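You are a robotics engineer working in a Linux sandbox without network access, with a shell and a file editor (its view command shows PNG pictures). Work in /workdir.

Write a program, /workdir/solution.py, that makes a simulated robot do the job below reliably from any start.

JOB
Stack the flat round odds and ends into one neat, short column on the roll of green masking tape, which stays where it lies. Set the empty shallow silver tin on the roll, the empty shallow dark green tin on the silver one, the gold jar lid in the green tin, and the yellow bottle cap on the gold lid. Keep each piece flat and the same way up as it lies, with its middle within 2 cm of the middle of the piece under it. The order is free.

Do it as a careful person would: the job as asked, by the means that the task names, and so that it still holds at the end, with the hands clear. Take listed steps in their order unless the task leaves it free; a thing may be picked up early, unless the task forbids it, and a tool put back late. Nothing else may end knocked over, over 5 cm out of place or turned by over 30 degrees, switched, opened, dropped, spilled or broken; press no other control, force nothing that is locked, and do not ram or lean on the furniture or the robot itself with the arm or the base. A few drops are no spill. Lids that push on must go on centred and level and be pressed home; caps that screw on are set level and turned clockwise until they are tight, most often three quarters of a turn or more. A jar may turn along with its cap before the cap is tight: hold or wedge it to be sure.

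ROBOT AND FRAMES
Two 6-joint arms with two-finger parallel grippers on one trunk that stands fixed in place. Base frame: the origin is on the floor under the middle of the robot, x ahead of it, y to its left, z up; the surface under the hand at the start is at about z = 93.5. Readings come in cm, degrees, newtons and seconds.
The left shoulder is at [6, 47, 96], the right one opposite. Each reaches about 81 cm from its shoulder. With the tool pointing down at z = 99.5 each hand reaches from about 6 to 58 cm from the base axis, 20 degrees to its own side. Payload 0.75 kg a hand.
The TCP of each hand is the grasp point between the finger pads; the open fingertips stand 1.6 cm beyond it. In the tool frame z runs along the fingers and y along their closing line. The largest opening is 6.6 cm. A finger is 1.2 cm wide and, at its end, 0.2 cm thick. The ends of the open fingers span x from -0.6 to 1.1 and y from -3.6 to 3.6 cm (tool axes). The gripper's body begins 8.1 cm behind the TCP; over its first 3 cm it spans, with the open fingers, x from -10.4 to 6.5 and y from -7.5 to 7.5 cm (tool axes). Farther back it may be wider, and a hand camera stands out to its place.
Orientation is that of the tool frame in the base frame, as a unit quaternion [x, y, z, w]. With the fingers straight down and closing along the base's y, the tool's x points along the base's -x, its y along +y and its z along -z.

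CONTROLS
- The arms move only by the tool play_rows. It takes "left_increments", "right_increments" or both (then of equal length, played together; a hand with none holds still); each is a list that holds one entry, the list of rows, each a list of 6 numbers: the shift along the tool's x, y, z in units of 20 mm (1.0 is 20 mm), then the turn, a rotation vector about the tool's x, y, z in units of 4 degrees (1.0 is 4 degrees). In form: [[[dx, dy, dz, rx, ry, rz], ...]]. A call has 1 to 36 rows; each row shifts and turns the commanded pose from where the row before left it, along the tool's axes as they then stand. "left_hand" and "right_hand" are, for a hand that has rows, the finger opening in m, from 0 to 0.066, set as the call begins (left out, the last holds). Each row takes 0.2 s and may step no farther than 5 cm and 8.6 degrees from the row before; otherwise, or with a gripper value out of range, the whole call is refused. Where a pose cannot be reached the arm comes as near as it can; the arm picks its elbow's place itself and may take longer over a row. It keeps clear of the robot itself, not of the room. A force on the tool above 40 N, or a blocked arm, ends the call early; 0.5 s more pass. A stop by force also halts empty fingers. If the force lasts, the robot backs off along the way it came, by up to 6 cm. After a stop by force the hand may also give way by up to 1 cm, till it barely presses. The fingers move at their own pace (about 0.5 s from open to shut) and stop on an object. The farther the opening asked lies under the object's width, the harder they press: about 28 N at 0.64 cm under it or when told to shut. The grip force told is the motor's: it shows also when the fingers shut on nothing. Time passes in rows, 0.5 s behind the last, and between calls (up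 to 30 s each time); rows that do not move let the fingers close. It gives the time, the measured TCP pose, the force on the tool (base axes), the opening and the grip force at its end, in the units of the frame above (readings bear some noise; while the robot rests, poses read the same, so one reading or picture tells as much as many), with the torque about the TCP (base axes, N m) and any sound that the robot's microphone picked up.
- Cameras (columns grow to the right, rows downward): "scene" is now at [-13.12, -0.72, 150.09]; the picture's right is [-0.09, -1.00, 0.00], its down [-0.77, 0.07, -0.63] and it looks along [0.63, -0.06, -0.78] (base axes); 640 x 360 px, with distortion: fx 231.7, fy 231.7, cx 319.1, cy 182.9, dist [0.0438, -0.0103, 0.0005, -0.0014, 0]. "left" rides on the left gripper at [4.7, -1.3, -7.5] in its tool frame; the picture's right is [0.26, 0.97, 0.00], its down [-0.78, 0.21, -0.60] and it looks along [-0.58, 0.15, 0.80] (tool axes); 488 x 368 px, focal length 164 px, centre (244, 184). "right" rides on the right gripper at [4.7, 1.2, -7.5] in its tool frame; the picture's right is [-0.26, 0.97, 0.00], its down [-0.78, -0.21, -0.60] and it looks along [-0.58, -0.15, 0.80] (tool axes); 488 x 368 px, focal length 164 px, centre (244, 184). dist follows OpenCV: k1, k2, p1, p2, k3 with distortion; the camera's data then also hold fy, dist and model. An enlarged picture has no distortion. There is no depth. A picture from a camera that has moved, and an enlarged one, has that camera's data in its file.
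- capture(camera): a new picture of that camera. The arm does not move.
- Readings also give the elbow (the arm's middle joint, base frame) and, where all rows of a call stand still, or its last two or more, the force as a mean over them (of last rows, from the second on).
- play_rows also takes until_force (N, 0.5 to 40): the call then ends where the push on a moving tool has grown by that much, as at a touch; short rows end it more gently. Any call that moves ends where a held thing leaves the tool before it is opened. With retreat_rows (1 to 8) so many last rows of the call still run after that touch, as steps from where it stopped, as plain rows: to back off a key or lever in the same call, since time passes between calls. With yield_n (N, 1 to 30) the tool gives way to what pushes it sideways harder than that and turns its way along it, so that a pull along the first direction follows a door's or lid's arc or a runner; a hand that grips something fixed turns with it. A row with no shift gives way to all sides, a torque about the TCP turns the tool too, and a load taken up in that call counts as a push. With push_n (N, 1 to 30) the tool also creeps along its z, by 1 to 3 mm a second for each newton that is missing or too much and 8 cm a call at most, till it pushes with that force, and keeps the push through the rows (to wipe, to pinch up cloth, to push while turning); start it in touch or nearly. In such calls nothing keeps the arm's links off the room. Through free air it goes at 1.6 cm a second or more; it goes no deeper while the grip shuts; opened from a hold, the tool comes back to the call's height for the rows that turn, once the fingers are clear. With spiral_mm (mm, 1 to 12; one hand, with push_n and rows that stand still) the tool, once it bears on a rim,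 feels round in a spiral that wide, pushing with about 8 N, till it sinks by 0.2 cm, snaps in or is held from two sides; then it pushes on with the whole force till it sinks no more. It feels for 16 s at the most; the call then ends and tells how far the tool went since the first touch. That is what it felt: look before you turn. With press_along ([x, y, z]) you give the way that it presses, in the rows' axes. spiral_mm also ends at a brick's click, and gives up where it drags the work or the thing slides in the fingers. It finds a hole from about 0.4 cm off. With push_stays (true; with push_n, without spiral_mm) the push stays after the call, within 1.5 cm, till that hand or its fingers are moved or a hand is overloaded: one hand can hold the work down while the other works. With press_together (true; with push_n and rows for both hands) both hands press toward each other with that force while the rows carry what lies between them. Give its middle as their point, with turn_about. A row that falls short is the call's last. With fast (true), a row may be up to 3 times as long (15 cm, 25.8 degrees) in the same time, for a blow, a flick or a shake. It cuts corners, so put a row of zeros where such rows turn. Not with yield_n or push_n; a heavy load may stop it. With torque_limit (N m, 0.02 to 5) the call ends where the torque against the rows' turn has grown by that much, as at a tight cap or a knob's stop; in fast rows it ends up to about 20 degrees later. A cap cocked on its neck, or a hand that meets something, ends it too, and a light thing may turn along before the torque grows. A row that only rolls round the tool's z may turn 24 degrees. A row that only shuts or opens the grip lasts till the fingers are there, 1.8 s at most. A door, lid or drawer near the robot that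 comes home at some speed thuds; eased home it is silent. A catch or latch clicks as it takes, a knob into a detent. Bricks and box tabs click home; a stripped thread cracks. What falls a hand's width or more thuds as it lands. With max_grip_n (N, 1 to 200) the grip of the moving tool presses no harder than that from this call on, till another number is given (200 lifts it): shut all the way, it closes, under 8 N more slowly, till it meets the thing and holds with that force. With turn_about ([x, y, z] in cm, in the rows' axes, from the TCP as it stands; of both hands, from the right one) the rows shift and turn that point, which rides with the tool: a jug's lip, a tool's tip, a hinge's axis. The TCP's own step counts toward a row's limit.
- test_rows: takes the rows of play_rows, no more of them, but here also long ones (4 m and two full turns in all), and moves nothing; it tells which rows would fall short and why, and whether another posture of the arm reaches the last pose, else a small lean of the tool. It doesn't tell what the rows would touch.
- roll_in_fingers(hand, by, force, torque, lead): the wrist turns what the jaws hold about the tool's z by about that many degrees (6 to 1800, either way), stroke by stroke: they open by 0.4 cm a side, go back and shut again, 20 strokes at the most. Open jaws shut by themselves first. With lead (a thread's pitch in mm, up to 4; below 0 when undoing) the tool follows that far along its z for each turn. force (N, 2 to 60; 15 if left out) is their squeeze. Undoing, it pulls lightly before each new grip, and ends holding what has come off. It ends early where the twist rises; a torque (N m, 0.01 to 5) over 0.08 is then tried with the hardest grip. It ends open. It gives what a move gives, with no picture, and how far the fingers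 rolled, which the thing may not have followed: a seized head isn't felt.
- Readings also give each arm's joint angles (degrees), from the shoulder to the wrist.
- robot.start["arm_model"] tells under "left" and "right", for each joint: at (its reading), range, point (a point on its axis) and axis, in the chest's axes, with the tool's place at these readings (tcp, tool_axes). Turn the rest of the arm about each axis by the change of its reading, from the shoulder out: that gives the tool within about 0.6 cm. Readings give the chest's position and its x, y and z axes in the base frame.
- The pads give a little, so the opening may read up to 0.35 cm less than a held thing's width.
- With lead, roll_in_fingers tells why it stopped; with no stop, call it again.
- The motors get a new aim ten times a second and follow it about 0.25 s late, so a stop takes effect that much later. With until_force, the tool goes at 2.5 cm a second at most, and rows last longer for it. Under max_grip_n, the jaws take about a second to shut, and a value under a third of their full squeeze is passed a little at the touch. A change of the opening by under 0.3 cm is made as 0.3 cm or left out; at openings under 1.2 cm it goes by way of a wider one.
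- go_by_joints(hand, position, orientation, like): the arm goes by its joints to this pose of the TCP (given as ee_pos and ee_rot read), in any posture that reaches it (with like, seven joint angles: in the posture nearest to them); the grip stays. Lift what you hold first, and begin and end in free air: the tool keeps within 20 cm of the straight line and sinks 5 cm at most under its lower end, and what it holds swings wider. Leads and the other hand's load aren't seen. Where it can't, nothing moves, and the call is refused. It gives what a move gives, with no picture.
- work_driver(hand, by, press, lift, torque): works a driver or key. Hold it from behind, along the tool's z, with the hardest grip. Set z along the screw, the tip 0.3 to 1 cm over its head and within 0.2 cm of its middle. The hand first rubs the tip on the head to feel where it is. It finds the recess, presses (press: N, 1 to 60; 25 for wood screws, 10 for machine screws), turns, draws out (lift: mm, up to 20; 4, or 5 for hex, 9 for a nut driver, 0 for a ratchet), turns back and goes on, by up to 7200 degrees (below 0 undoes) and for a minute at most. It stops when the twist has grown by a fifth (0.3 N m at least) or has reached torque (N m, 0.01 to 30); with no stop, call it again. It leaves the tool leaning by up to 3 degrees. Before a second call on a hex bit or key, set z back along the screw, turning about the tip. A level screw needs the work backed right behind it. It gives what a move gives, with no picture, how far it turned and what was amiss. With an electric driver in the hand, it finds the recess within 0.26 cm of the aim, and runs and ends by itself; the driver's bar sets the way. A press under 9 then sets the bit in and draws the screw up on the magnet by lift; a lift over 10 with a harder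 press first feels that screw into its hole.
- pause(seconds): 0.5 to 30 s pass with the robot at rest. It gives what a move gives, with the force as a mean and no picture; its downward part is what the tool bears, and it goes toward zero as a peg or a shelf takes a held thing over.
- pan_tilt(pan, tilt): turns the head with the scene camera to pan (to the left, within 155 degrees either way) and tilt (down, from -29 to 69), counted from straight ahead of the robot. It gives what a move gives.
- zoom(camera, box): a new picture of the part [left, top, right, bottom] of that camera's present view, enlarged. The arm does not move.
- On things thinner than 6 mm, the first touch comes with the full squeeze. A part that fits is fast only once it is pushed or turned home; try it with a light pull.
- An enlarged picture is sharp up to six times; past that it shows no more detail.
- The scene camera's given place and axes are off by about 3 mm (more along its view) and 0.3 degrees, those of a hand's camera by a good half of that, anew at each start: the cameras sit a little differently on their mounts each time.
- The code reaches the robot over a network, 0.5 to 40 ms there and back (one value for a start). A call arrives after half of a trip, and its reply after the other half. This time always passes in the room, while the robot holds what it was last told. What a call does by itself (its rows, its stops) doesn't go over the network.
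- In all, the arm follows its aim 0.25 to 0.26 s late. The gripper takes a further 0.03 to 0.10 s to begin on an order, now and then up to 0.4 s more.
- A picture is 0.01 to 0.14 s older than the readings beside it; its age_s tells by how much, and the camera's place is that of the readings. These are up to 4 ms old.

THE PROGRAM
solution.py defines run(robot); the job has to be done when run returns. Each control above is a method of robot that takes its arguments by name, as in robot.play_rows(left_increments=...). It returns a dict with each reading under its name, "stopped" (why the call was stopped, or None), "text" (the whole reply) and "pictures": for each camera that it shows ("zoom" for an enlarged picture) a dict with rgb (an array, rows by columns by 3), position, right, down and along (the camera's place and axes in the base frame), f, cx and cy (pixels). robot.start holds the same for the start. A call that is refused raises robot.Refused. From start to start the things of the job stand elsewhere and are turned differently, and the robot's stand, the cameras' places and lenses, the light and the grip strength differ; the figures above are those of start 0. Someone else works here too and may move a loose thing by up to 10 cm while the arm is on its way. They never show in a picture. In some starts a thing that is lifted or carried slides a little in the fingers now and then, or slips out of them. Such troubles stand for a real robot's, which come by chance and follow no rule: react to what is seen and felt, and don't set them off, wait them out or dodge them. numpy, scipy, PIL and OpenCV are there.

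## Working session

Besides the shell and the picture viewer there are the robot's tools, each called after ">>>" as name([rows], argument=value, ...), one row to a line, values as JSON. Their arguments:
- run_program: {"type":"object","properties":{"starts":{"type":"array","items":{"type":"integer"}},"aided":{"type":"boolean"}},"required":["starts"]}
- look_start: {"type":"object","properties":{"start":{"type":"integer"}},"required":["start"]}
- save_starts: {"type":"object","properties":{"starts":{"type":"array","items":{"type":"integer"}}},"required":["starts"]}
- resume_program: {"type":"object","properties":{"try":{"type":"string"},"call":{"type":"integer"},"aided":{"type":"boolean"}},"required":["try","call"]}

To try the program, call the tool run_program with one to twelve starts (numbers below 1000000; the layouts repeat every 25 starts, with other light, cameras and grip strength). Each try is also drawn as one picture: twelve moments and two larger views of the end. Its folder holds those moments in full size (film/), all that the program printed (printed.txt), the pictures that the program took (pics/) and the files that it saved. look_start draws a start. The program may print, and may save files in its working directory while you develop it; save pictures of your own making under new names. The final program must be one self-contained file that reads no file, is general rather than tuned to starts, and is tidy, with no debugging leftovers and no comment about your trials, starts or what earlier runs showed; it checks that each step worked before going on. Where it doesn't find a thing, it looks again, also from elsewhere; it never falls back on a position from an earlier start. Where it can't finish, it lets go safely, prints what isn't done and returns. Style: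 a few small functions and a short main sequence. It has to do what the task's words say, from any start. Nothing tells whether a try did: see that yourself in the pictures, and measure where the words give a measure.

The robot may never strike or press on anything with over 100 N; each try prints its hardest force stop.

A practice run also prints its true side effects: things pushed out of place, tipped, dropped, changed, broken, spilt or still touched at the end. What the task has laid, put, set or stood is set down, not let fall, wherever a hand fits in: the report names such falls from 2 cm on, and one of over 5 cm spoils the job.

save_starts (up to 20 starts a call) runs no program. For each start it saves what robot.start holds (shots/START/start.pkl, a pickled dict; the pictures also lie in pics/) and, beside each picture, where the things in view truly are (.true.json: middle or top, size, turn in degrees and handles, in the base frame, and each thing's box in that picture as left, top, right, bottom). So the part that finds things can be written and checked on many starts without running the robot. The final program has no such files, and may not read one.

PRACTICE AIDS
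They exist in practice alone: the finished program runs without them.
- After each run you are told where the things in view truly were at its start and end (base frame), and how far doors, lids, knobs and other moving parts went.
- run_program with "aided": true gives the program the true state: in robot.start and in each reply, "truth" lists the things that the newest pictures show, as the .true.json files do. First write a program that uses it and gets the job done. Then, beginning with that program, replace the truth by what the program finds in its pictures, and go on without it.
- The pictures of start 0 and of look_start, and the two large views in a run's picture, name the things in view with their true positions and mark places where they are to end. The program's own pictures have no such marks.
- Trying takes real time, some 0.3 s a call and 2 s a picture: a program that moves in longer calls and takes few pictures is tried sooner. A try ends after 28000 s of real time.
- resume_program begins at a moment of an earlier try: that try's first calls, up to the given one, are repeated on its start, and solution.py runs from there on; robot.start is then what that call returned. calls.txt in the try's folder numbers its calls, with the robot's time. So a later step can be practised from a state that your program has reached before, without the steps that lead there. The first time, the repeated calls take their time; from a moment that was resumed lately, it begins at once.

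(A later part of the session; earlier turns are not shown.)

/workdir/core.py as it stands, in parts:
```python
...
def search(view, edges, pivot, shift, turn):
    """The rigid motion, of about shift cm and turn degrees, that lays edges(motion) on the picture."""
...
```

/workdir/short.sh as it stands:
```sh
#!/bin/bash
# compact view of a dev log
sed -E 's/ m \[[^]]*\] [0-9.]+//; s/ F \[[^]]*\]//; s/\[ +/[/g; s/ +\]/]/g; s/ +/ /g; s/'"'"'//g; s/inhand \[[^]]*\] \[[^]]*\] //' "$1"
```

>>> run_program(starts=[14,15,16,18,19,20], aided=true)

```text
start 14: the program ran to its end; ended at 215 s after 156 calls; force stops 0; side effects: none; picture: runs/012_start14/film.png
truly, at the start (base frame, cm): tin of key leads middle [45.1, 35.4, 94.5], turned -96.0 degrees; masking tape middle [47.0, 15.0, 94.7], turned -90.0 degrees; green tin middle [37.8, -12.4, 94.5], turned 29.0 degrees; lid middle [38.0, 23.0, 94.2], turned -90.0 degrees; lid middle [38.0, 7.0, 94.1], turned -90.0 degrees; kitchen scale tare button middle [58.4, 37.5, 95.4], slid to -0.0 (shut 0.0, open 0.2); mixing cup middle [62.0, 26.0, 97.8], turned -90.0 degrees; white keytop middle [65.0, -49.0, 95.6], turned -90.0 degrees; white keytop middle [65.0, -45.5, 95.6], turned -90.0 degrees; white keytop middle [65.0, -52.5, 95.6], turned -90.0 degrees; white keytop middle [65.0, -42.0, 95.6], turned -90.0 degrees; white keytop middle [65.0, -38.5, 95.6], turned -90.0 degrees; white keytop middle [65.0, -56.0, 95.6], turned -90.0 degrees; white keytop middle [65.0, -59.5, 95.6], turned -90.0 degrees; white keytop middle [65.0, -35.0, 95.6], turned -90.0 degrees; keytop rack middle [64.7, -49.0, 95.0], turned -90.0 degrees
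truly, at the end (base frame, cm): tin of key leads middle [47.2, 15.4, 97.0], turned -114.0 degrees; masking tape middle [47.0, 15.0, 94.7], turned -90.0 degrees; green tin middle [47.3, 15.1, 99.0], turned 54.0 degrees; lid middle [47.2, 15.0, 99.1], turned -90.0 degrees; lid middle [47.4, 14.9, 100.5], turned -76.0 degrees; polishing rag middle [41.2, 69.5, 93.8], its own corners [[30.1, 78.2, 93.8], [32.8, 58.5, 94.1], [52.3, 61.1, 93.9], [49.9, 80.5, 93.8]], 100% lying open; white keytop middle [65.0, -49.0, 95.6], turned -90.0 degrees; white keytop middle [65.0, -45.5, 95.6], turned -90.0 degrees; white keytop middle [65.0, -52.5, 95.6], turned -90.0 degrees; white keytop middle [65.0, -42.0, 95.6], turned -90.0 degrees; white keytop middle [65.0, -38.5, 95.6], turned -90.0 degrees; white keytop middle [65.0, -56.0, 95.6], turned -90.0 degrees; sanding block middle [60.0, 63.0, 95.0], turned -10.0 degrees; white keytop middle [65.0, -59.5, 95.6], turned -90.0 degrees; white keytop middle [65.0, -35.0, 95.6], turned -90.0 degrees; keytop rack middle [64.7, -49.0, 95.0], turned -90.0 degrees
truly, parts that move: kitchen scale tare button slides from 0 (shut) to 2 (open) mm: -0 at the start, -0 to -0 on the way, -0 at the end; glue pot switch turns from -14 (shut) to 14 (open) degrees: -14 at the start, -14 to -14 on the way, -14 at the end; jacket thermometer needle turns from 0 (shut) to 270 (open) degrees: 0 at the start, 0 to 0 on the way, 0 at the end
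The column is complete.

start 15: the program ran to its end; ended at 225 s after 162 calls; force stops 0; side effects: none; picture: runs/012_start15/film.png
truly, at the start (base frame, cm): tin of key leads middle [44.2, 24.4, 94.5], turned -3.0 degrees; masking tape middle [52.0, 0.0, 94.7], turned -90.0 degrees; green tin middle [52.1, -20.2, 94.5], turned -88.0 degrees; lid middle [43.0, 8.0, 94.2], turned -90.0 degrees; lid middle [43.0, -8.0, 94.1], turned -90.0 degrees; polishing rag middle [46.2, 54.5, 93.8], its own corners [[35.1, 63.2, 93.8], [37.8, 43.5, 94.1], [57.3, 46.1, 93.9], [55.0, 65.4, 93.8]], 100% lying open; loose bare key middle [60.5, -17.3, 97.3], turned -90.0 degrees; loose bare key middle [63.8, -17.3, 97.3], turned -90.0 degrees; key cradle middle [63.8, -18.5, 95.1], turned -90.0 degrees; sanding block middle [65.0, 48.0, 95.0], turned -10.0 degrees; safety goggles middle [75.6, 91.0, 99.7], turned -70.0 degrees
truly, at the end (base frame, cm): tin of key leads middle [52.1, -0.2, 97.0], turned -12.0 degrees; masking tape middle [52.0, 0.0, 94.7], turned -90.0 degrees; green tin middle [52.6, 0.2, 99.0], turned -80.0 degrees; lid middle [52.6, 0.1, 99.1], turned -89.0 degrees; lid middle [52.4, -0.2, 100.5], turned -90.0 degrees; polishing rag middle [46.2, 54.5, 93.8], its own corners [[35.1, 63.2, 93.8], [37.8, 43.5, 94.1], [57.3, 46.1, 93.9], [55.0, 65.4, 93.8]], 100% lying open; sanding block middle [65.0, 48.0, 95.0], turned -10.0 degrees; white keytop middle [70.0, -50.0, 95.6], turned -90.0 degrees; white keytop middle [70.0, -53.5, 95.6], turned -90.0 degrees; white keytop middle [70.0, -57.0, 95.6], turned -90.0 degrees
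truly, parts that move: glue pot switch turns from -14 (shut) to 14 (open) degrees: -14 at the start, -14 to -14 on the way, -14 at the end; kitchen scale tare button slides from 0 (shut) to 2 (open) mm: -0 at the start, -0 to -0 on the way, -0 at the end
The column is complete.

start 16: the program ran to its end; ended at 208 s after 156 calls; force stops 0; side effects: none; picture: runs/012_start16/film.png
truly, at the start (base frame, cm): tin of key leads middle [40.3, 32.2, 94.5], turned 61.0 degrees; masking tape middle [47.0, 5.0, 94.7], turned -90.0 degrees; green tin middle [34.5, -21.6, 94.5], turned 50.0 degrees; lid middle [38.0, 13.0, 94.2], turned -90.0 degrees; lid middle [38.0, -3.0, 94.1], turned -90.0 degrees; loose bare key middle [55.5, -12.3, 97.3], turned -90.0 degrees; kitchen scale tare button middle [58.4, 27.5, 95.4], slid to -0.0 (shut 0.0, open 0.2); mixing cup middle [62.0, 16.0, 97.8], turned -90.0 degrees; loose bare key middle [58.8, -12.3, 97.3], turned -90.0 degrees; key cradle middle [58.8, -13.5, 95.1], turned -90.0 degrees; loose bare key middle [62.1, -12.3, 97.3], turned -90.0 degrees; glue pot switch middle [66.4, -1.7, 98.2], turned to -14.0 degrees (shut -14.0, open 14.0); kitchen scale middle [67.0, 33.0, 94.4], turned -90.0 degrees
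truly, at the end (base frame, cm): tin of key leads middle [47.3, 4.8, 97.0], turned 40.0 degrees; masking tape middle [47.1, 4.9, 94.7], turned -90.0 degrees; green tin middle [47.3, 5.4, 99.0], turned 56.0 degrees; lid middle [47.3, 5.3, 99.1], turned -88.0 degrees; lid middle [47.3, 5.1, 100.5], turned -90.0 degrees; polishing rag middle [41.2, 59.5, 93.8], its own corners [[30.1, 68.2, 93.8], [32.8, 48.5, 94.1], [52.3, 51.1, 93.9], [50.0, 70.4, 93.8]], 100% lying open; sanding block middle [60.0, 53.0, 95.0], turned -10.0 degrees; white keytop middle [65.0, -48.5, 95.6], turned -90.0 degrees; white keytop middle [65.0, -45.0, 95.6], turned -90.0 degrees; white keytop middle [65.0, -52.0, 95.6], turned -90.0 degrees; white keytop middle [65.0, -55.5, 95.6], turned -90.0 degrees; white keytop middle [65.0, -59.0, 95.6], turned -90.0 degrees; white keytop middle [65.0, -62.5, 95.6], turned -90.0 degrees; keytop rack middle [64.7, -59.0, 95.0], turned -90.0 degrees; white keytop middle [65.0, -66.0, 95.6], turned -90.0 degrees
truly, parts that move: kitchen scale tare button slides from 0 (shut) to 2 (open) mm: -0 at the start, -0 to -0 on the way, -0 at the end; glue pot switch turns from -14 (shut) to 14 (open) degrees: -14 at the start, -14 to -14 on the way, -14 at the end
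The column is complete.

start 18: the program ran to its end; ended at 214 s after 162 calls; force stops 0; side effects: none; picture: runs/012_start18/film.png
truly, at the start (base frame, cm): tin of key leads middle [44.5, 45.6, 94.5], turned -28.0 degrees; masking tape middle [47.0, 15.0, 94.7], turned -90.0 degrees; green tin middle [42.8, -10.6, 94.5], turned 23.0 degrees; lid middle [38.0, 23.0, 94.2], turned -90.0 degrees; lid middle [38.0, 7.0, 94.1], turned -90.0 degrees; kitchen scale tare button middle [58.4, 37.5, 95.4], slid to -0.0 (shut 0.0, open 0.2); mixing cup middle [62.0, 26.0, 97.8], turned -90.0 degrees; polishing rag middle [41.2, 69.5, 93.8], its own corners [[30.1, 78.2, 93.8], [32.8, 58.5, 94.1], [52.3, 61.1, 93.9], [49.9, 80.5, 93.8]], 100% lying open; kitchen scale middle [67.0, 43.0, 94.4], turned -90.0 degrees; sanding block middle [60.0, 63.0, 95.0], turned -10.0 degrees; white keytop middle [65.0, -45.5, 95.6], turned -90.0 degrees; white keytop middle [65.0, -49.0, 95.6], turned -90.0 degrees; white keytop middle [65.0, -42.0, 95.6], turned -90.0 degrees; white keytop middle [65.0, -52.5, 95.6], turned -90.0 degrees; white keytop middle [65.0, -38.5, 95.6], turned -90.0 degrees; white keytop middle [65.0, -56.0, 95.6], turned -90.0 degrees
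truly, at the end (base frame, cm): tin of key leads middle [46.7, 14.7, 97.0], turned -64.0 degrees; masking tape middle [47.0, 15.0, 94.7], turned -90.0 degrees; green tin middle [46.7, 14.3, 99.0], turned 39.0 degrees; lid middle [46.7, 14.3, 99.1], turned -92.0 degrees; lid middle [46.9, 14.3, 100.5], turned -74.0 degrees; polishing rag middle [41.2, 69.5, 93.8], its own corners [[30.1, 78.2, 93.8], [32.8, 58.5, 94.1], [52.3, 61.1, 93.9], [49.9, 80.5, 93.8]], 100% lying open; white keytop middle [65.0, -45.5, 95.6], turned -90.0 degrees; white keytop middle [65.0, -49.0, 95.6], turned -90.0 degrees; white keytop middle [65.0, -42.0, 95.6], turned -90.0 degrees; white keytop middle [65.0, -52.5, 95.6], turned -90.0 degrees; white keytop middle [65.0, -38.5, 95.6], turned -90.0 degrees; white keytop middle [65.0, -56.0, 95.6], turned -90.0 degrees; sanding block middle [60.0, 63.0, 95.0], turned -10.0 degrees; white keytop middle [65.0, -59.5, 95.6], turned -90.0 degrees; white keytop middle [65.0, -35.0, 95.6], turned -90.0 degrees; keytop rack middle [64.7, -49.0, 95.0], turned -90.0 degrees
truly, parts that move: kitchen scale tare button slides from 0 (shut) to 2 (open) mm: -0 at the start, -0 to -0 on the way, -0 at the end; glue pot switch turns from -14 (shut) to 14 (open) degrees: -14 at the start, -14 to -14 on the way, -14 at the end
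Looking again: the silver tin has been moved
The column is complete.

start 19: the program ran to its end; ended at 214 s after 158 calls; force stops 0; side effects: none; picture: runs/012_start19/film.png
truly, at the start (base frame, cm): tin of key leads middle [42.7, 31.4, 94.5], turned -55.0 degrees; masking tape middle [42.0, 0.0, 94.7], turned -90.0 degrees; green tin middle [35.1, -21.3, 94.5], turned -160.0 degrees; lid middle [33.0, 8.0, 94.2], turned -90.0 degrees; lid middle [33.0, -8.0, 94.1], turned -90.0 degrees; loose bare key middle [50.5, -17.3, 97.3], turned -90.0 degrees; kitchen scale tare button middle [53.4, 22.5, 95.4], slid to -0.0 (shut 0.0, open 0.2); loose bare key middle [53.8, -17.3, 97.3], turned -90.0 degrees; mixing cup middle [57.0, 11.0, 97.8], turned -90.0 degrees; key cradle middle [53.8, -18.5, 95.1], turned -90.0 degrees; loose bare key middle [57.1, -17.3, 97.3], turned -90.0 degrees; glue pot switch middle [61.4, -6.7, 98.2], turned to -14.0 degrees (shut -14.0, open 14.0); kitchen scale middle [62.0, 28.0, 94.4], turned -90.0 degrees; jar of glue pearls middle [66.9, 9.7, 98.9], turned 92.0 degrees; polishing rag middle [36.2, 54.5, 93.8], its own corners [[25.1, 63.2, 93.8], [27.8, 43.5, 94.1], [47.3, 46.1, 93.9], [44.9, 65.5, 93.8]], 100% lying open; sanding block middle [55.0, 48.0, 95.0], turned -10.0 degrees
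truly, at the end (base frame, cm): tin of key leads middle [41.7, -0.2, 97.0], turned -79.0 degrees; masking tape middle [42.0, 0.0, 94.7], turned -90.0 degrees; green tin middle [42.1, 0.0, 99.0], turned -125.0 degrees; lid middle [41.9, -0.3, 99.1], turned -87.0 degrees; lid middle [42.1, -0.3, 100.5], turned -94.0 degrees; polishing rag middle [36.2, 54.5, 93.8], its own corners [[25.1, 63.2, 93.8], [27.8, 43.5, 94.1], [47.3, 46.1, 93.9], [44.9, 65.5, 93.8]], 100% lying open; sanding block middle [55.0, 48.0, 95.0], turned -10.0 degrees; white keytop middle [60.0, -50.0, 95.6], turned -90.0 degrees; white keytop middle [60.0, -53.5, 95.6], turned -90.0 degrees; white keytop middle [60.0, -57.0, 95.6], turned -90.0 degrees; white keytop middle [60.0, -60.5, 95.6], turned -90.0 degrees; white keytop middle [60.0, -64.0, 95.6], turned -90.0 degrees; white keytop middle [60.0, -67.5, 95.6], turned -90.0 degrees; loose bare key middle [50.5, -17.3, 97.3], turned -90.0 degrees; keytop rack middle [59.7, -64.0, 95.0], turned -90.0 degrees; white keytop middle [60.0, -71.0, 95.6], turned -90.0 degrees
truly, parts that move: kitchen scale tare button slides from 0 (shut) to 2 (open) mm: -0 at the start, -0 to -0 on the way, -0 at the end; glue pot switch turns from -14 (shut) to 14 (open) degrees: -14 at the start, -14 to -14 on the way, -14 at the end
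Looking again: the green tin has been moved
The column is complete.

start 20: the program ran to its end; ended at 207 s after 157 calls; force stops 0; side effects: none; picture: runs/012_start20/film.png
truly, at the start (base frame, cm): tin of key leads middle [38.4, 28.8, 94.5], turned 44.0 degrees; masking tape middle [42.0, 0.0, 94.7], turned -90.0 degrees; green tin middle [37.4, -18.9, 94.5], turned -155.0 degrees; lid middle [33.0, 8.0, 94.2], turned -90.0 degrees; lid middle [33.0, -8.0, 94.1], turned -90.0 degrees; loose bare key middle [50.5, -17.3, 97.3], turned -90.0 degrees; kitchen scale tare button middle [53.4, 22.5, 95.4], slid to -0.0 (shut 0.0, open 0.2); mixing cup middle [57.0, 11.0, 97.8], turned -90.0 degrees; loose bare key middle [53.8, -17.3, 97.3], turned -90.0 degrees; key cradle middle [53.8, -18.5, 95.1], turned -90.0 degrees; loose bare key middle [57.1, -17.3, 97.3], turned -90.0 degrees; kitchen scale middle [62.0, 28.0, 94.4], turned -90.0 degrees; glue pot switch middle [61.4, -6.7, 98.2], turned to -14.0 degrees (shut -14.0, open 14.0); polishing rag middle [36.2, 54.5, 93.8], its own corners [[25.1, 63.2, 93.8], [27.8, 43.5, 94.1], [47.3, 46.1, 93.9], [45.0, 65.4, 93.8]], 100% lying open; sanding block middle [55.0, 48.0, 95.0], turned -10.0 degrees
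truly, at the end (base frame, cm): tin of key leads middle [42.2, -0.1, 97.0], turned 21.0 degrees; masking tape middle [42.0, 0.0, 94.7], turned -90.0 degrees; green tin middle [42.0, 0.5, 99.0], turned -149.0 degrees; lid middle [41.8, 0.2, 99.1], turned -86.0 degrees; lid middle [42.0, 0.3, 100.5], turned -92.0 degrees; polishing rag middle [36.2, 54.5, 93.8], its own corners [[25.1, 63.2, 93.8], [27.8, 43.5, 94.1], [47.3, 46.1, 93.9], [45.0, 65.4, 93.8]], 100% lying open; sanding block middle [55.0, 48.0, 95.0], turned -10.0 degrees; white keytop middle [60.0, -50.0, 95.6], turned -90.0 degrees; white keytop middle [60.0, -53.5, 95.6], turned -90.0 degrees; white keytop middle [60.0, -57.0, 95.6], turned -90.0 degrees; white keytop middle [60.0, -60.5, 95.6], turned -90.0 degrees; white keytop middle [60.0, -64.0, 95.6], turned -90.0 degrees; white keytop middle [60.0, -67.5, 95.6], turned -90.0 degrees; loose bare key middle [50.5, -17.3, 97.3], turned -90.0 degrees; keytop rack middle [59.7, -64.0, 95.0], turned -90.0 degrees; white keytop middle [60.0, -71.0, 95.6], turned -90.0 degrees
truly, parts that move: kitchen scale tare button slides from 0 (shut) to 2 (open) mm: -0 at the start, -0 to -0 on the way, -0 at the end; glue pot switch turns from -14 (shut) to 14 (open) degrees: -14 at the start, -14 to -14 on the way, -14 at the end
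Looking again: the silver tin is not where it was
The column is complete.
```

```bash
cd /workdir && for s in 14 16; do ./short.sh runs/012_start$s/dev.txt | grep -B4 -A1 "ease" | grep -v "^--" | sed -E 's/ E \[[^]]*\] \[[^]]*\] \{[^}]*\}//' | cut -c1-150; done; python3 t10.py 012
```

```text
 nudge#29 [0.1 0.16 0.] -> err [-0.09 -0.06 0.02] [-0.13 -0.08 -0.53] lag [-0.34 -0.28 -0.24]
 look#30 HELD [47.55 15.04 96.4] tilt 0.7 w 0.19 true ([47.3, 15.1, 97.1], 2)
 nudge#31 [0.01 -0.01 -0.3] -> err [0.03 0.05 0.28] [-0.41 -0.17 -0.11] lag [-0.31 -0.23 0.05]
 nudge#32 [-0.03 -0.05 -0.3] -> err [0.04 0.05 0.3] [-0.58 -0.24 0.2] lag [-0.28 -0.19 0.35]
 ease#33 moved [-0.01 0.1 0.03] lag [-0.35 -0.18 -0.21]
 fingers#34 [1.79] -> 1.79 0.0 moved [0.01 0. 0.02]
 look#68 HELD [47.67 15.49 98.61] tilt 2.3 w 0.36 true ([47.4, 15.2, 99.5], 0)
 nudge#69 [0.08 -0.14 -0.3] -> err [-0.12 -0.1 -0.18] [-1.05 -1.52 0.24] lag [-0.24 0.12 -0.65]
 nudge#70 [0.12 0.1 -0.3] -> err [-0.06 -0.09 0.28] [-1.2 -1.5 -0.41] lag [-0.31 0.03 -0.37]
 nudge#71 [0.06 0.09 -0.3] -> err [0.11 -0.05 0.3] [-1.13 -1.76 -0.11] lag [-0.19 -0.02 -0.07]
 ease#72 moved [-0.02 -0.01 0.02] lag [-0.14 0.21 -0.46]
 fingers#73 [1.96] -> 1.96 0.0 moved [0.02 0.02 -0.01]
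 look#105 HELD [47.81 15.16 99.08] tilt 4.8 w 5.64 true ([47.3, 15.0, 99.7], 5)
 nudge#106 [0.23 -0.02 -0.3] -> err [-0.21 -0.14 -0.03] [-1.36 -2.43 -0.18] lag [-0.23 -0.08 -0.42]
 nudge#107 [0.21 0.14 -0.3] -> err [-0.06 -0. 0.05] [-1.57 -2. -0.31] lag [-0.29 -0.08 -0.37]
 nudge#108 [0.06 0. -0.3] -> err [0.02 -0.06 0.31] [-1.91 -2.23 0.04] lag [-0.27 -0.14 -0.06]
 ease#109 moved [-0.01 0.06 -0.] lag [-0.03 0.12 -0.42]
 fingers#110 [6.14] -> 6.15 0.0 moved [-0.01 -0. -0.01]
 look#143 HELD [47.9 15.04 100.58] tilt 0.6 w 3.11 true ([47.6, 14.9, 100.9], 5)
 nudge#144 [0.11 -0.08 -0.3] -> err [-0.1 -0.06 0.26] [-0.27 -0.56 -0.34] lag [-0.04 0.02 -0.42]
 nudge#145 [0.1 0.06 -0.3] -> err [-0.09 -0.05 0.09] [-0.42 -0.51 -0.03] lag [-0.13 -0.04 -0.33]
 nudge#146 [0.09 0.05 -0.3] -> err [-0.07 -0.08 0.23] [-0.6 -0.69 -0.04] lag [-0.2 -0.12 -0.1]
 ease#147 moved [-0.21 0.17 -0.] lag [-0.15 0.25 -0.68]
 fingers#148 [4.71] -> 4.71 0.1 moved [-0.01 -0. 0.01]
 look#30 HELD [46.65 4.42 96.29] tilt 0.7 w 0.32 true ([47.0, 5.0, 97.2], 1)
 nudge#31 [0. -0.02 -0.3] -> err [0.05 0.05 0.07] [0.55 0.55 0.07] lag [-0.04 0.12 -0.56]
 nudge#32 [-0.05 -0.05 -0.3] -> err [0.14 -0.04 0.26] [0.34 0.4 0.18] lag [0.1 0.08 -0.3]
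 nudge#33 [-0.14 0.04 -0.3] -> err [0.14 -0.04 0.3] [0.2 0.33 0.18] lag [0.25 0.05 -0.]
 ease#34 moved [-0.03 0.03 0.02] lag [-0.12 0.1 -0.6]
 fingers#35 [1.92] -> 1.93 0.1 moved [0.03 -0.02 -0.27]
 look#65 HELD [46.61 4.4 98.52] tilt 3.2 w 0.28 true ([47.1, 5.2, 99.4], 3)
 nudge#66 [0.1 0.01 -0.3] -> err [-0.02 0.03 -0.03] [2.33 -1.92 0.35] lag [-0.3 -0.09 -0.91]
 nudge#67 [0.02 -0.03 -0.3] -> err [0.2 0.08 0.29] [2.51 -2.13 -0.3] lag [-0.1 -0.01 -0.62]
 nudge#68 [-0.2 -0.08 -0.3] -> err [0.19 0.07 0.29] [2.37 -2.08 -0.32] lag [0.09 0.06 -0.33]
 ease#69 moved [0.07 0.07 0.05] lag [-0.22 -0.05 -0.84]
 fingers#70 [1.88] -> 1.89 0.1 moved [-0.05 0.02 -0.05]
 look#102 HELD [47.16 4.59 98.9] tilt 1.3 w 5.71 true ([47.6, 5.1, 99.6], 1)
 nudge#103 [-0.1 0.18 -0.3] -> err [-0.11 -0.23 0.23] [-0.18 -0.49 -0.29] lag [-0.01 -0.14 -0.55]
 nudge#104 [0.11 0.23 -0.3] -> err [-0.09 -0.02 -0.06] [-0.1 0.14 -0.07] lag [-0.1 -0.15 -0.61]
 nudge#105 [0.09 0.02 -0.3] -> err [0.02 -0.08 0.26] [-0.46 -0.1 -0.02] lag [-0.07 -0.23 -0.35]
 ease#106 moved [-0.06 0.04 0.05] lag [0.03 0.14 -0.72]
 fingers#107 [6.21] -> 6.19 0.1 moved [-0.09 0.02 -0.14]
 look#143 HELD [47.04 4.56 100.27] tilt 0.9 w 3.08 true ([47.6, 5.1, 100.8], 3)
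 nudge#144 [-0.08 0.07 -0.3] -> err [-0.05 -0.15 0.15] [0.58 0.13 0.2] lag [-0.08 -0.08 -0.48]
 nudge#145 [0.05 0.15 -0.3] -> err [-0.05 -0.14 0.15] [0.07 0.54 -0.2] lag [-0.12 -0.22 -0.34]
 nudge#146 [0.05 0.14 -0.3] -> err [-0.03 -0.14 0.26] [0.05 0.55 -0.1] lag [-0.16 -0.35 -0.08]
 ease#147 moved [-0.05 0.09 0.05] lag [-0.08 0.16 -0.56]
 fingers#148 [4.71] -> 4.69 0.0 moved [0. -0.02 -0.08]
012_start14 
 silver left  c 0 p10 s-1 gz96: 0.2/+0.2 0.4/+0.4 0.3/+0.3 
 green  left  c24 p40 s+1 gz98: 0.1/+0.1 0.3/+0.1 0.3/+0.1 
 jar    left  c 0 p10 s+0 gz98: 0.1/+0.1 0.1/+0.1 0.1/+0.0 0.1/+0.1 
 bottle left  c 1 p10 s+0 gz100: 0.1/+0.1 0.1/+0.1 0.2/+0.3 
012_start15 
 silver left  c20 p35 s+1 gz96: 0.0/+0.0 0.1/+0.1 0.1/+0.0 
 green  right c20 p40 s+1 gz98: 0.1/+0.0 0.1/+0.0 0.3/+0.1 
 jar    left  c22 p40 s+0 gz98: 0.2/+0.0 0.3/+0.1 0.2/+0.1 0.2/+0.1 
 bottle left  c24 p40 s+0 gz100: 0.3/+0.0 0.3/-0.0 0.3/+0.1 
012_start16 
 silver left  c 3 p20 s-1 gz96: 0.1/+0.0 0.1/+0.1 0.0/+0.1 
 green  right c27 p40 s-1 gz98: 0.1/+0.1 0.3/+0.1 0.2/+0.1 
 jar    left  c 5 p25 s+0 gz98: 0.2/+0.0 0.3/+0.0 0.3/+0.1 0.2/+0.1 
 bottle left  c 6 p25 s+0 gz100: 0.3/+0.1 0.3/+0.1 0.2/+0.1 
012_start18 
 silver left  c 0 p10 s-1 gz96: 
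 silver left  c 4 p10 s+1 gz96: 0.1/+0.2 0.2/+0.1 0.1/+0.0 
 green  left  c20 p40 s-1 gz98: 0.1/+0.1 0.2/+0.1 0.2/+0.1 
 jar    left  c 0 p10 s+0 gz98: 0.2/+0.2 0.2/+0.1 0.1/+0.2 0.1/+0.1 
 bottle left  c 4 p15 s+0 gz100: 0.1/+0.1 0.2/+0.2 0.2/+0.2 
012_start19 
 silver left  c 5 p25 s-1 gz96: 0.1/+0.1 0.1/-0.0 0.2/-0.0 
 green  right c 5 p25 s+1 gz98: 
 green  right c 9 p25 s+1 gz98: 0.2/+0.2 0.1/+0.2 0.2/+0.1 
 jar    left  c 7 p25 s+0 gz98: 0.1/+0.1 0.2/+0.1 0.2/+0.1 0.1/+0.2 
 bottle right c 8 p25 s+0 gz100: 0.2/+0.2 0.2/+0.2 0.1/+0.3 
012_start20 
 silver left  c 3 p20 s-1 gz96: 
 silver left  c 6 p20 s-1 gz96: 0.1/+0.1 0.0/+0.0 0.3/+0.1 
 green  right c 5 p25 s+1 gz98: 0.1/+0.2 0.1/+0.2 0.4/+0.3 
 jar    left  c 5 p25 s+0 gz98: 0.1/+0.1 0.1/+0.2 0.1/+0.1 0.1/+0.2 
 bottle right c 7 p25 s+0 gz100: 0.4/+0.1 0.2/+0.1 0.2/+0.1 
```

```bash
cd /workdir && cat > t15.py <<'EOF'
"""changes of the piece's place in the fingers, retries and stops"""
import re, glob, sys, numpy as np
np.set_printoptions(precision=2, suppress=True, linewidth=200)
num = lambda s: np.array([float(x) for x in re.findall(r'-?\d+\.?\d*', s)])
for f in sorted(sum((glob.glob(f'runs/{a}*/dev.txt') for a in sys.argv[1:]), [])):
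    prev = None
    for l in open(f):
        if l.startswith('PLAN'): prev = None; name = l.split()[1]
        if l.startswith(('RETRY', '  STOP', '  SOUND', 'Traceback')): print(f[5:-8], l.strip()[:150])
        if 'HELD' in l:
            m = re.search(r'inhand (\[.*?\]) (\[.*?\]) w ([\d.]+)', l); p, z = num(m[1]), num(m[2])
            if prev is not None:
                a = np.degrees(np.linalg.norm(z - prev[1]))
                if np.linalg.norm(p - prev[0]) > 0.3 or a > 6: print(f[5:-8], name, l.split()[0], p - prev[0], round(a), m[3])
            prev = p, z
EOF
python3 t15.py 009 010 011_start1/ 011_start1[0-3] 011_start[25] 012
```

```text
009_start4 RETRY the green tin is not where it was
009_start4 bottle look#181 [ 0.13  0.06 -0.35] 1 3.1
009_start6 bottle look#134 [ 0.07  0.16 -0.25] 2 3.1
010_start0 RETRY the fingers missed the silver tin
010_start0 RETRY the silver tin is not where it was
010_start0 RETRY the silver tin is not where it was
010_start0 RETRY the silver tin is not where it was
010_start0 bottle look#218 [-0.14  0.16  0.22] 2 3.11
010_start0 bottle look#221 [ 0.18 -0.14 -0.25] 2 3.11
010_start17 silver look#23 [ 0.16 -0.09  0.54] 2 0.15
010_start17 RETRY the green tin is not where it was
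010_start7 silver look#23 [-0.03 -0.16 -0.32] 2 0.18
010_start7 silver look#25 [0.03 0.13 0.29] 2 0.18
010_start9 RETRY the silver tin is not where it was
010_start9 silver look#33 [0.12 0.02 0.38] 1 0.32
011_start12 RETRY the silver tin has been moved
011_start13 RETRY the green tin is not where it was
011_start2 green look#61 [ 0.1   0.18 -0.23] 1 0.36
012_start18 RETRY the silver tin has been moved
012_start19 RETRY the green tin has been moved
012_start20 RETRY the silver tin is not where it was
```

>>> run_program(starts=[1021,2022,3023,4024,55506,77708], aided=true)

```text
start 1021: the program ran to its end; ended at 207 s after 152 calls; force stops 0; side effects: none; picture: runs/013_start1021/film.png
truly, at the start (base frame, cm): tin of key leads middle [44.7, 28.7, 94.5], turned 127.0 degrees; masking tape middle [47.0, 5.0, 94.7], turned -90.0 degrees; green tin middle [44.3, -13.6, 94.5], turned 81.0 degrees; lid middle [38.0, 13.0, 94.2], turned -90.0 degrees; lid middle [38.0, -3.0, 94.1], turned -90.0 degrees; loose bare key middle [55.5, -12.3, 97.3], turned -90.0 degrees; kitchen scale tare button middle [58.4, 27.5, 95.4], slid to -0.0 (shut 0.0, open 0.2); mixing cup middle [62.0, 16.0, 97.8], turned -90.0 degrees; loose bare key middle [58.8, -12.3, 97.3], turned -90.0 degrees; key cradle middle [58.8, -13.5, 95.1], turned -90.0 degrees; loose bare key middle [62.1, -12.3, 97.3], turned -90.0 degrees; glue pot switch middle [66.4, -1.7, 98.2], turned to -14.0 degrees (shut -14.0, open 14.0); kitchen scale middle [67.0, 33.0, 94.4], turned -90.0 degrees; jar of glue pearls middle [72.0, 17.8, 98.9], turned -103.0 degrees
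truly, at the end (base frame, cm): tin of key leads middle [46.6, 4.6, 97.0], turned 108.0 degrees; masking tape middle [47.0, 5.0, 94.7], turned -90.0 degrees; green tin middle [46.9, 4.6, 99.0], turned 90.0 degrees; lid middle [46.7, 4.6, 99.1], turned -89.0 degrees; lid middle [47.0, 4.6, 100.5], turned -90.0 degrees; polishing rag middle [41.2, 59.5, 93.8], its own corners [[30.1, 68.2, 93.8], [32.8, 48.5, 94.1], [52.3, 51.1, 93.9], [49.9, 70.5, 93.8]], 100% lying open; sanding block middle [60.0, 53.0, 95.0], turned -10.0 degrees; white keytop middle [65.0, -48.5, 95.6], turned -90.0 degrees; white keytop middle [65.0, -45.0, 95.6], turned -90.0 degrees; white keytop middle [65.0, -52.0, 95.6], turned -90.0 degrees; white keytop middle [65.0, -55.5, 95.6], turned -90.0 degrees; white keytop middle [65.0, -59.0, 95.6], turned -90.0 degrees; white keytop middle [65.0, -62.5, 95.6], turned -90.0 degrees; keytop rack middle [64.7, -59.0, 95.0], turned -90.0 degrees; white keytop middle [65.0, -66.0, 95.6], turned -90.0 degrees
truly, parts that move: kitchen scale tare button slides from 0 (shut) to 2 (open) mm: -0 at the start, -0 to -0 on the way, -0 at the end; glue pot switch turns from -14 (shut) to 14 (open) degrees: -14 at the start, -14 to -14 on the way, -14 at the end
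The column is complete.

start 2022: the program ran to its end; ended at 203 s after 150 calls; force stops 0; side effects: none; picture: runs/013_start2022/film.png
truly, at the start (base frame, cm): tin of key leads middle [35.3, 23.7, 94.5], turned -143.0 degrees; masking tape middle [42.0, 0.0, 94.7], turned -90.0 degrees; green tin middle [28.1, -20.6, 94.5], turned -108.0 degrees; lid middle [33.0, 8.0, 94.2], turned -90.0 degrees; lid middle [33.0, -8.0, 94.1], turned -90.0 degrees; loose bare key middle [50.5, -17.3, 97.3], turned -90.0 degrees; loose bare key middle [53.8, -17.3, 97.3], turned -90.0 degrees; key cradle middle [53.8, -18.5, 95.1], turned -90.0 degrees; mixing cup middle [57.0, 11.0, 97.8], turned -90.0 degrees; kitchen scale tare button middle [53.4, 22.5, 95.4], slid to -0.0 (shut 0.0, open 0.2); loose bare key middle [57.1, -17.3, 97.3], turned -90.0 degrees; glue pot switch middle [61.4, -6.7, 98.2], turned to -14.0 degrees (shut -14.0, open 14.0); jar of glue pearls middle [67.3, 10.8, 98.9], turned 99.0 degrees; kitchen scale middle [62.0, 28.0, 94.4], turned -90.0 degrees
truly, at the end (base frame, cm): tin of key leads middle [42.1, 0.0, 97.0], turned -156.0 degrees; masking tape middle [42.0, 0.0, 94.7], turned -90.0 degrees; green tin middle [41.8, 0.6, 99.0], turned -101.0 degrees; lid middle [41.7, 0.5, 99.1], turned -79.0 degrees; lid middle [41.9, 0.4, 100.5], turned -96.0 degrees; polishing rag middle [36.2, 54.5, 93.8], its own corners [[25.1, 63.2, 93.8], [27.8, 43.5, 94.1], [47.3, 46.1, 93.9], [44.9, 65.5, 93.8]], 100% lying open; sanding block middle [55.0, 48.0, 95.0], turned -10.0 degrees; white keytop middle [60.0, -50.0, 95.6], turned -90.0 degrees; white keytop middle [60.0, -53.5, 95.6], turned -90.0 degrees; white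 keytop middle [60.0, -57.0, 95.6], turned -90.0 degrees; white keytop middle [60.0, -60.5, 95.6], turned -90.0 degrees; white keytop middle [60.0, -64.0, 95.6], turned -90.0 degrees; white keytop middle [60.0, -67.5, 95.6], turned -90.0 degrees; loose bare key middle [50.5, -17.3, 97.3], turned -90.0 degrees; keytop rack middle [59.7, -64.0, 95.0], turned -90.0 degrees; white keytop middle [60.0, -71.0, 95.6], turned -90.0 degrees
truly, parts that move: kitchen scale tare button slides from 0 (shut) to 2 (open) mm: -0 at the start, -0 to -0 on the way, -0 at the end; glue pot switch turns from -14 (shut) to 14 (open) degrees: -14 at the start, -14 to -14 on the way, -14 at the end
The column is complete.

start 3023: the program ran to its end; ended at 203 s after 153 calls; force stops 0; side effects: none; picture: runs/013_start3023/film.png
truly, at the start (base frame, cm): tin of key leads middle [33.7, 37.0, 94.5], turned -178.0 degrees; masking tape middle [47.0, 20.0, 94.7], turned -90.0 degrees; green tin middle [46.3, -5.9, 94.5], turned -104.0 degrees; lid middle [38.0, 28.0, 94.2], turned -90.0 degrees; lid middle [38.0, 12.0, 94.1], turned -90.0 degrees; kitchen scale tare button middle [58.4, 42.5, 95.4], slid to -0.0 (shut 0.0, open 0.2); mixing cup middle [62.0, 31.0, 97.8], turned -90.0 degrees; white keytop middle [65.0, -47.5, 95.6], turned -90.0 degrees; white keytop middle [65.0, -44.0, 95.6], turned -90.0 degrees; white keytop middle [65.0, -51.0, 95.6], turned -90.0 degrees; white keytop middle [65.0, -40.5, 95.6], turned -90.0 degrees; white keytop middle [65.0, -54.5, 95.6], turned -90.0 degrees; white keytop middle [65.0, -37.0, 95.6], turned -90.0 degrees; white keytop middle [65.0, -58.0, 95.6], turned -90.0 degrees; white keytop middle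 [65.0, -33.5, 95.6], turned -90.0 degrees; keytop rack middle [64.7, -44.0, 95.0], turned -90.0 degrees
truly, at the end (base frame, cm): tin of key leads middle [47.1, 20.2, 97.0], turned 158.0 degrees; masking tape middle [47.0, 20.1, 94.7], turned -90.0 degrees; green tin middle [47.4, 20.3, 99.0], turned -72.0 degrees; lid middle [47.3, 20.3, 99.1], turned -93.0 degrees; lid middle [47.2, 20.0, 100.5], turned -81.0 degrees; polishing rag middle [41.2, 74.5, 93.8], its own corners [[30.1, 83.2, 93.8], [32.8, 63.5, 94.1], [52.3, 66.1, 93.9], [49.9, 85.5, 93.8]], 100% lying open; white keytop middle [65.0, -47.5, 95.6], turned -90.0 degrees; white keytop middle [65.0, -44.0, 95.6], turned -90.0 degrees; white keytop middle [65.0, -51.0, 95.6], turned -90.0 degrees; white keytop middle [65.0, -40.5, 95.6], turned -90.0 degrees; white keytop middle [65.0, -54.5, 95.6], turned -90.0 degrees; white keytop middle [65.0, -37.0, 95.6], turned -90.0 degrees; mixing cup middle [62.0, 31.0, 97.8], turned -90.0 degrees; white keytop middle [65.0, -58.0, 95.6], turned -90.0 degrees; white keytop middle [65.0, -33.5, 95.6], turned -90.0 degrees; keytop rack middle [64.7, -44.0, 95.0], turned -90.0 degrees
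truly, parts that move: kitchen scale tare button slides from 0 (shut) to 2 (open) mm: -0 at the start, -0 to -0 on the way, -0 at the end; glue pot switch turns from -14 (shut) to 14 (open) degrees: -14 at the start, -14 to -14 on the way, -14 at the end
The column is complete.

start 4024: the program ran to its end; ended at 200 s after 150 calls; force stops 0; side effects: none; picture: runs/013_start4024/film.png
truly, at the start (base frame, cm): tin of key leads middle [34.6, 28.7, 94.5], turned 62.0 degrees; masking tape middle [42.0, 0.0, 94.7], turned -90.0 degrees; green tin middle [32.6, -27.5, 94.5], turned -10.0 degrees; lid middle [33.0, 8.0, 94.2], turned -90.0 degrees; lid middle [33.0, -8.0, 94.1], turned -90.0 degrees; kitchen scale tare button middle [53.4, 22.5, 95.4], slid to -0.0 (shut 0.0, open 0.2); loose bare key middle [50.5, -17.3, 97.3], turned -90.0 degrees; mixing cup middle [57.0, 11.0, 97.8], turned -90.0 degrees; loose bare key middle [53.8, -17.3, 97.3], turned -90.0 degrees; key cradle middle [53.8, -18.5, 95.1], turned -90.0 degrees; loose bare key middle [57.1, -17.3, 97.3], turned -90.0 degrees; glue pot switch middle [61.4, -6.7, 98.2], turned to -14.0 degrees (shut -14.0, open 14.0); kitchen scale middle [62.0, 28.0, 94.4], turned -90.0 degrees; jar of glue pearls middle [68.4, 8.4, 98.9], turned 25.0 degrees; polishing rag middle [36.2, 54.5, 93.8], its own corners [[25.1, 63.2, 93.8], [27.8, 43.5, 94.1], [47.3, 46.1, 93.9], [44.9, 65.5, 93.8]], 100% lying open; sanding block middle [55.0, 48.0, 95.0], turned -10.0 degrees
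truly, at the end (base frame, cm): tin of key leads middle [42.0, 0.0, 97.0], turned 45.0 degrees; masking tape middle [42.0, 0.0, 94.7], turned -90.0 degrees; green tin middle [41.6, 0.5, 99.0], turned 14.0 degrees; lid middle [41.6, 0.3, 99.1], turned -88.0 degrees; lid middle [41.9, 0.5, 100.5], turned -89.0 degrees; polishing rag middle [36.2, 54.5, 93.8], its own corners [[25.1, 63.2, 93.8], [27.8, 43.5, 94.1], [47.3, 46.1, 93.9], [44.9, 65.5, 93.8]], 100% lying open; sanding block middle [55.0, 48.0, 95.0], turned -10.0 degrees; white keytop middle [60.0, -50.0, 95.6], turned -90.0 degrees; white keytop middle [60.0, -53.5, 95.6], turned -90.0 degrees; white keytop middle [60.0, -57.0, 95.6], turned -90.0 degrees; white keytop middle [60.0, -60.5, 95.6], turned -90.0 degrees; white keytop middle [60.0, -64.0, 95.6], turned -90.0 degrees; kitchen scale tare button middle [53.4, 22.5, 95.4], slid to -0.0 (shut 0.0, open 0.2); white keytop middle [60.0, -67.5, 95.6], turned -90.0 degrees; loose bare key middle [50.5, -17.3, 97.3], turned -90.0 degrees; keytop rack middle [59.7, -64.0, 95.0], turned -90.0 degrees
truly, parts that move: kitchen scale tare button slides from 0 (shut) to 2 (open) mm: -0 at the start, -0 to -0 on the way, -0 at the end; glue pot switch turns from -14 (shut) to 14 (open) degrees: -14 at the start, -14 to -14 on the way, -14 at the end
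The column is complete.

start 55506: the program ran to its end; ended at 218 s after 159 calls; force stops 0; side effects: none; picture: runs/013_start55506/film.png
truly, at the start (base frame, cm): tin of key leads middle [47.8, 21.6, 94.5], turned -49.0 degrees; masking tape middle [52.0, 0.0, 94.7], turned -90.0 degrees; green tin middle [48.1, -26.5, 94.5], turned -47.0 degrees; lid middle [43.0, 8.0, 94.2], turned -90.0 degrees; lid middle [43.0, -8.0, 94.1], turned -90.0 degrees; polishing rag middle [46.2, 54.5, 93.8], its own corners [[35.1, 63.2, 93.8], [37.8, 43.5, 94.1], [57.3, 46.1, 93.9], [54.9, 65.5, 93.8]], 100% lying open; loose bare key middle [60.5, -17.3, 97.3], turned -90.0 degrees; loose bare key middle [63.8, -17.3, 97.3], turned -90.0 degrees; key cradle middle [63.8, -18.5, 95.1], turned -90.0 degrees; loose bare key middle [67.1, -17.3, 97.3], turned -90.0 degrees
truly, at the end (base frame, cm): tin of key leads middle [52.5, -0.1, 97.0], turned -70.0 degrees; masking tape middle [52.0, 0.0, 94.7], turned -90.0 degrees; green tin middle [52.8, 0.3, 99.0], turned -35.0 degrees; lid middle [52.9, 0.4, 99.1], turned -69.0 degrees; lid middle [53.2, 0.6, 100.5], turned -113.0 degrees; polishing rag middle [46.2, 54.5, 93.8], its own corners [[35.1, 63.2, 93.8], [37.8, 43.5, 94.1], [57.3, 46.1, 93.9], [54.9, 65.5, 93.8]], 100% lying open; sanding block middle [65.0, 48.0, 95.0], turned -10.0 degrees; white keytop middle [70.0, -50.0, 95.6], turned -90.0 degrees; white keytop middle [70.0, -53.5, 95.6], turned -90.0 degrees; white keytop middle [70.0, -57.0, 95.6], turned -90.0 degrees
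truly, parts that move: glue pot switch turns from -14 (shut) to 14 (open) degrees: -14 at the start, -14 to -14 on the way, -14 at the end; kitchen scale tare button slides from 0 (shut) to 2 (open) mm: -0 at the start, -0 to -0 on the way, -0 at the end
The column is complete.

start 77708: the program ran to its end; ended at 213 s after 158 calls; force stops 0; side effects: none; picture: runs/013_start77708/film.png
truly, at the start (base frame, cm): tin of key leads middle [46.5, 44.8, 94.5], turned -170.0 degrees; masking tape middle [52.0, 15.0, 94.7], turned -90.0 degrees; green tin middle [51.8, -8.3, 94.5], turned -164.0 degrees; lid middle [43.0, 23.0, 94.2], turned -90.0 degrees; lid middle [43.0, 7.0, 94.1], turned -90.0 degrees; mixing cup middle [67.0, 26.0, 97.8], turned -90.0 degrees; white keytop middle [70.0, -45.5, 95.6], turned -90.0 degrees; white keytop middle [70.0, -49.0, 95.6], turned -90.0 degrees; white keytop middle [70.0, -42.0, 95.6], turned -90.0 degrees; white keytop middle [70.0, -52.5, 95.6], turned -90.0 degrees; white keytop middle [70.0, -38.5, 95.6], turned -90.0 degrees; white keytop middle [70.0, -56.0, 95.6], turned -90.0 degrees; white keytop middle [70.0, -35.0, 95.6], turned -90.0 degrees; white keytop middle [70.0, -59.5, 95.6], turned -90.0 degrees
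truly, at the end (base frame, cm): tin of key leads middle [51.9, 15.0, 97.0], turned 159.0 degrees; masking tape middle [52.0, 15.0, 94.7], turned -90.0 degrees; green tin middle [51.9, 14.8, 99.0], turned -133.0 degrees; lid middle [51.7, 14.7, 99.1], turned -91.0 degrees; lid middle [52.2, 14.9, 100.5], turned -78.0 degrees; polishing rag middle [46.2, 69.5, 93.8], its own corners [[35.1, 78.2, 93.8], [37.8, 58.5, 94.1], [57.3, 61.1, 93.9], [54.9, 80.5, 93.8]], 100% lying open; white keytop middle [70.0, -45.5, 95.6], turned -90.0 degrees; white keytop middle [70.0, -49.0, 95.6], turned -90.0 degrees; white keytop middle [70.0, -42.0, 95.6], turned -90.0 degrees; white keytop middle [70.0, -52.5, 95.6], turned -90.0 degrees; sanding block middle [65.0, 63.0, 95.0], turned -10.0 degrees; white keytop middle [70.0, -38.5, 95.6], turned -90.0 degrees; white keytop middle [70.0, -56.0, 95.6], turned -90.0 degrees
truly, parts that move: kitchen scale tare button slides from 0 (shut) to 2 (open) mm: -0 at the start, -0 to -0 on the way, -0 at the end; glue pot switch turns from -14 (shut) to 14 (open) degrees: -14 at the start, -14 to -14 on the way, -14 at the end
The column is complete.
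```

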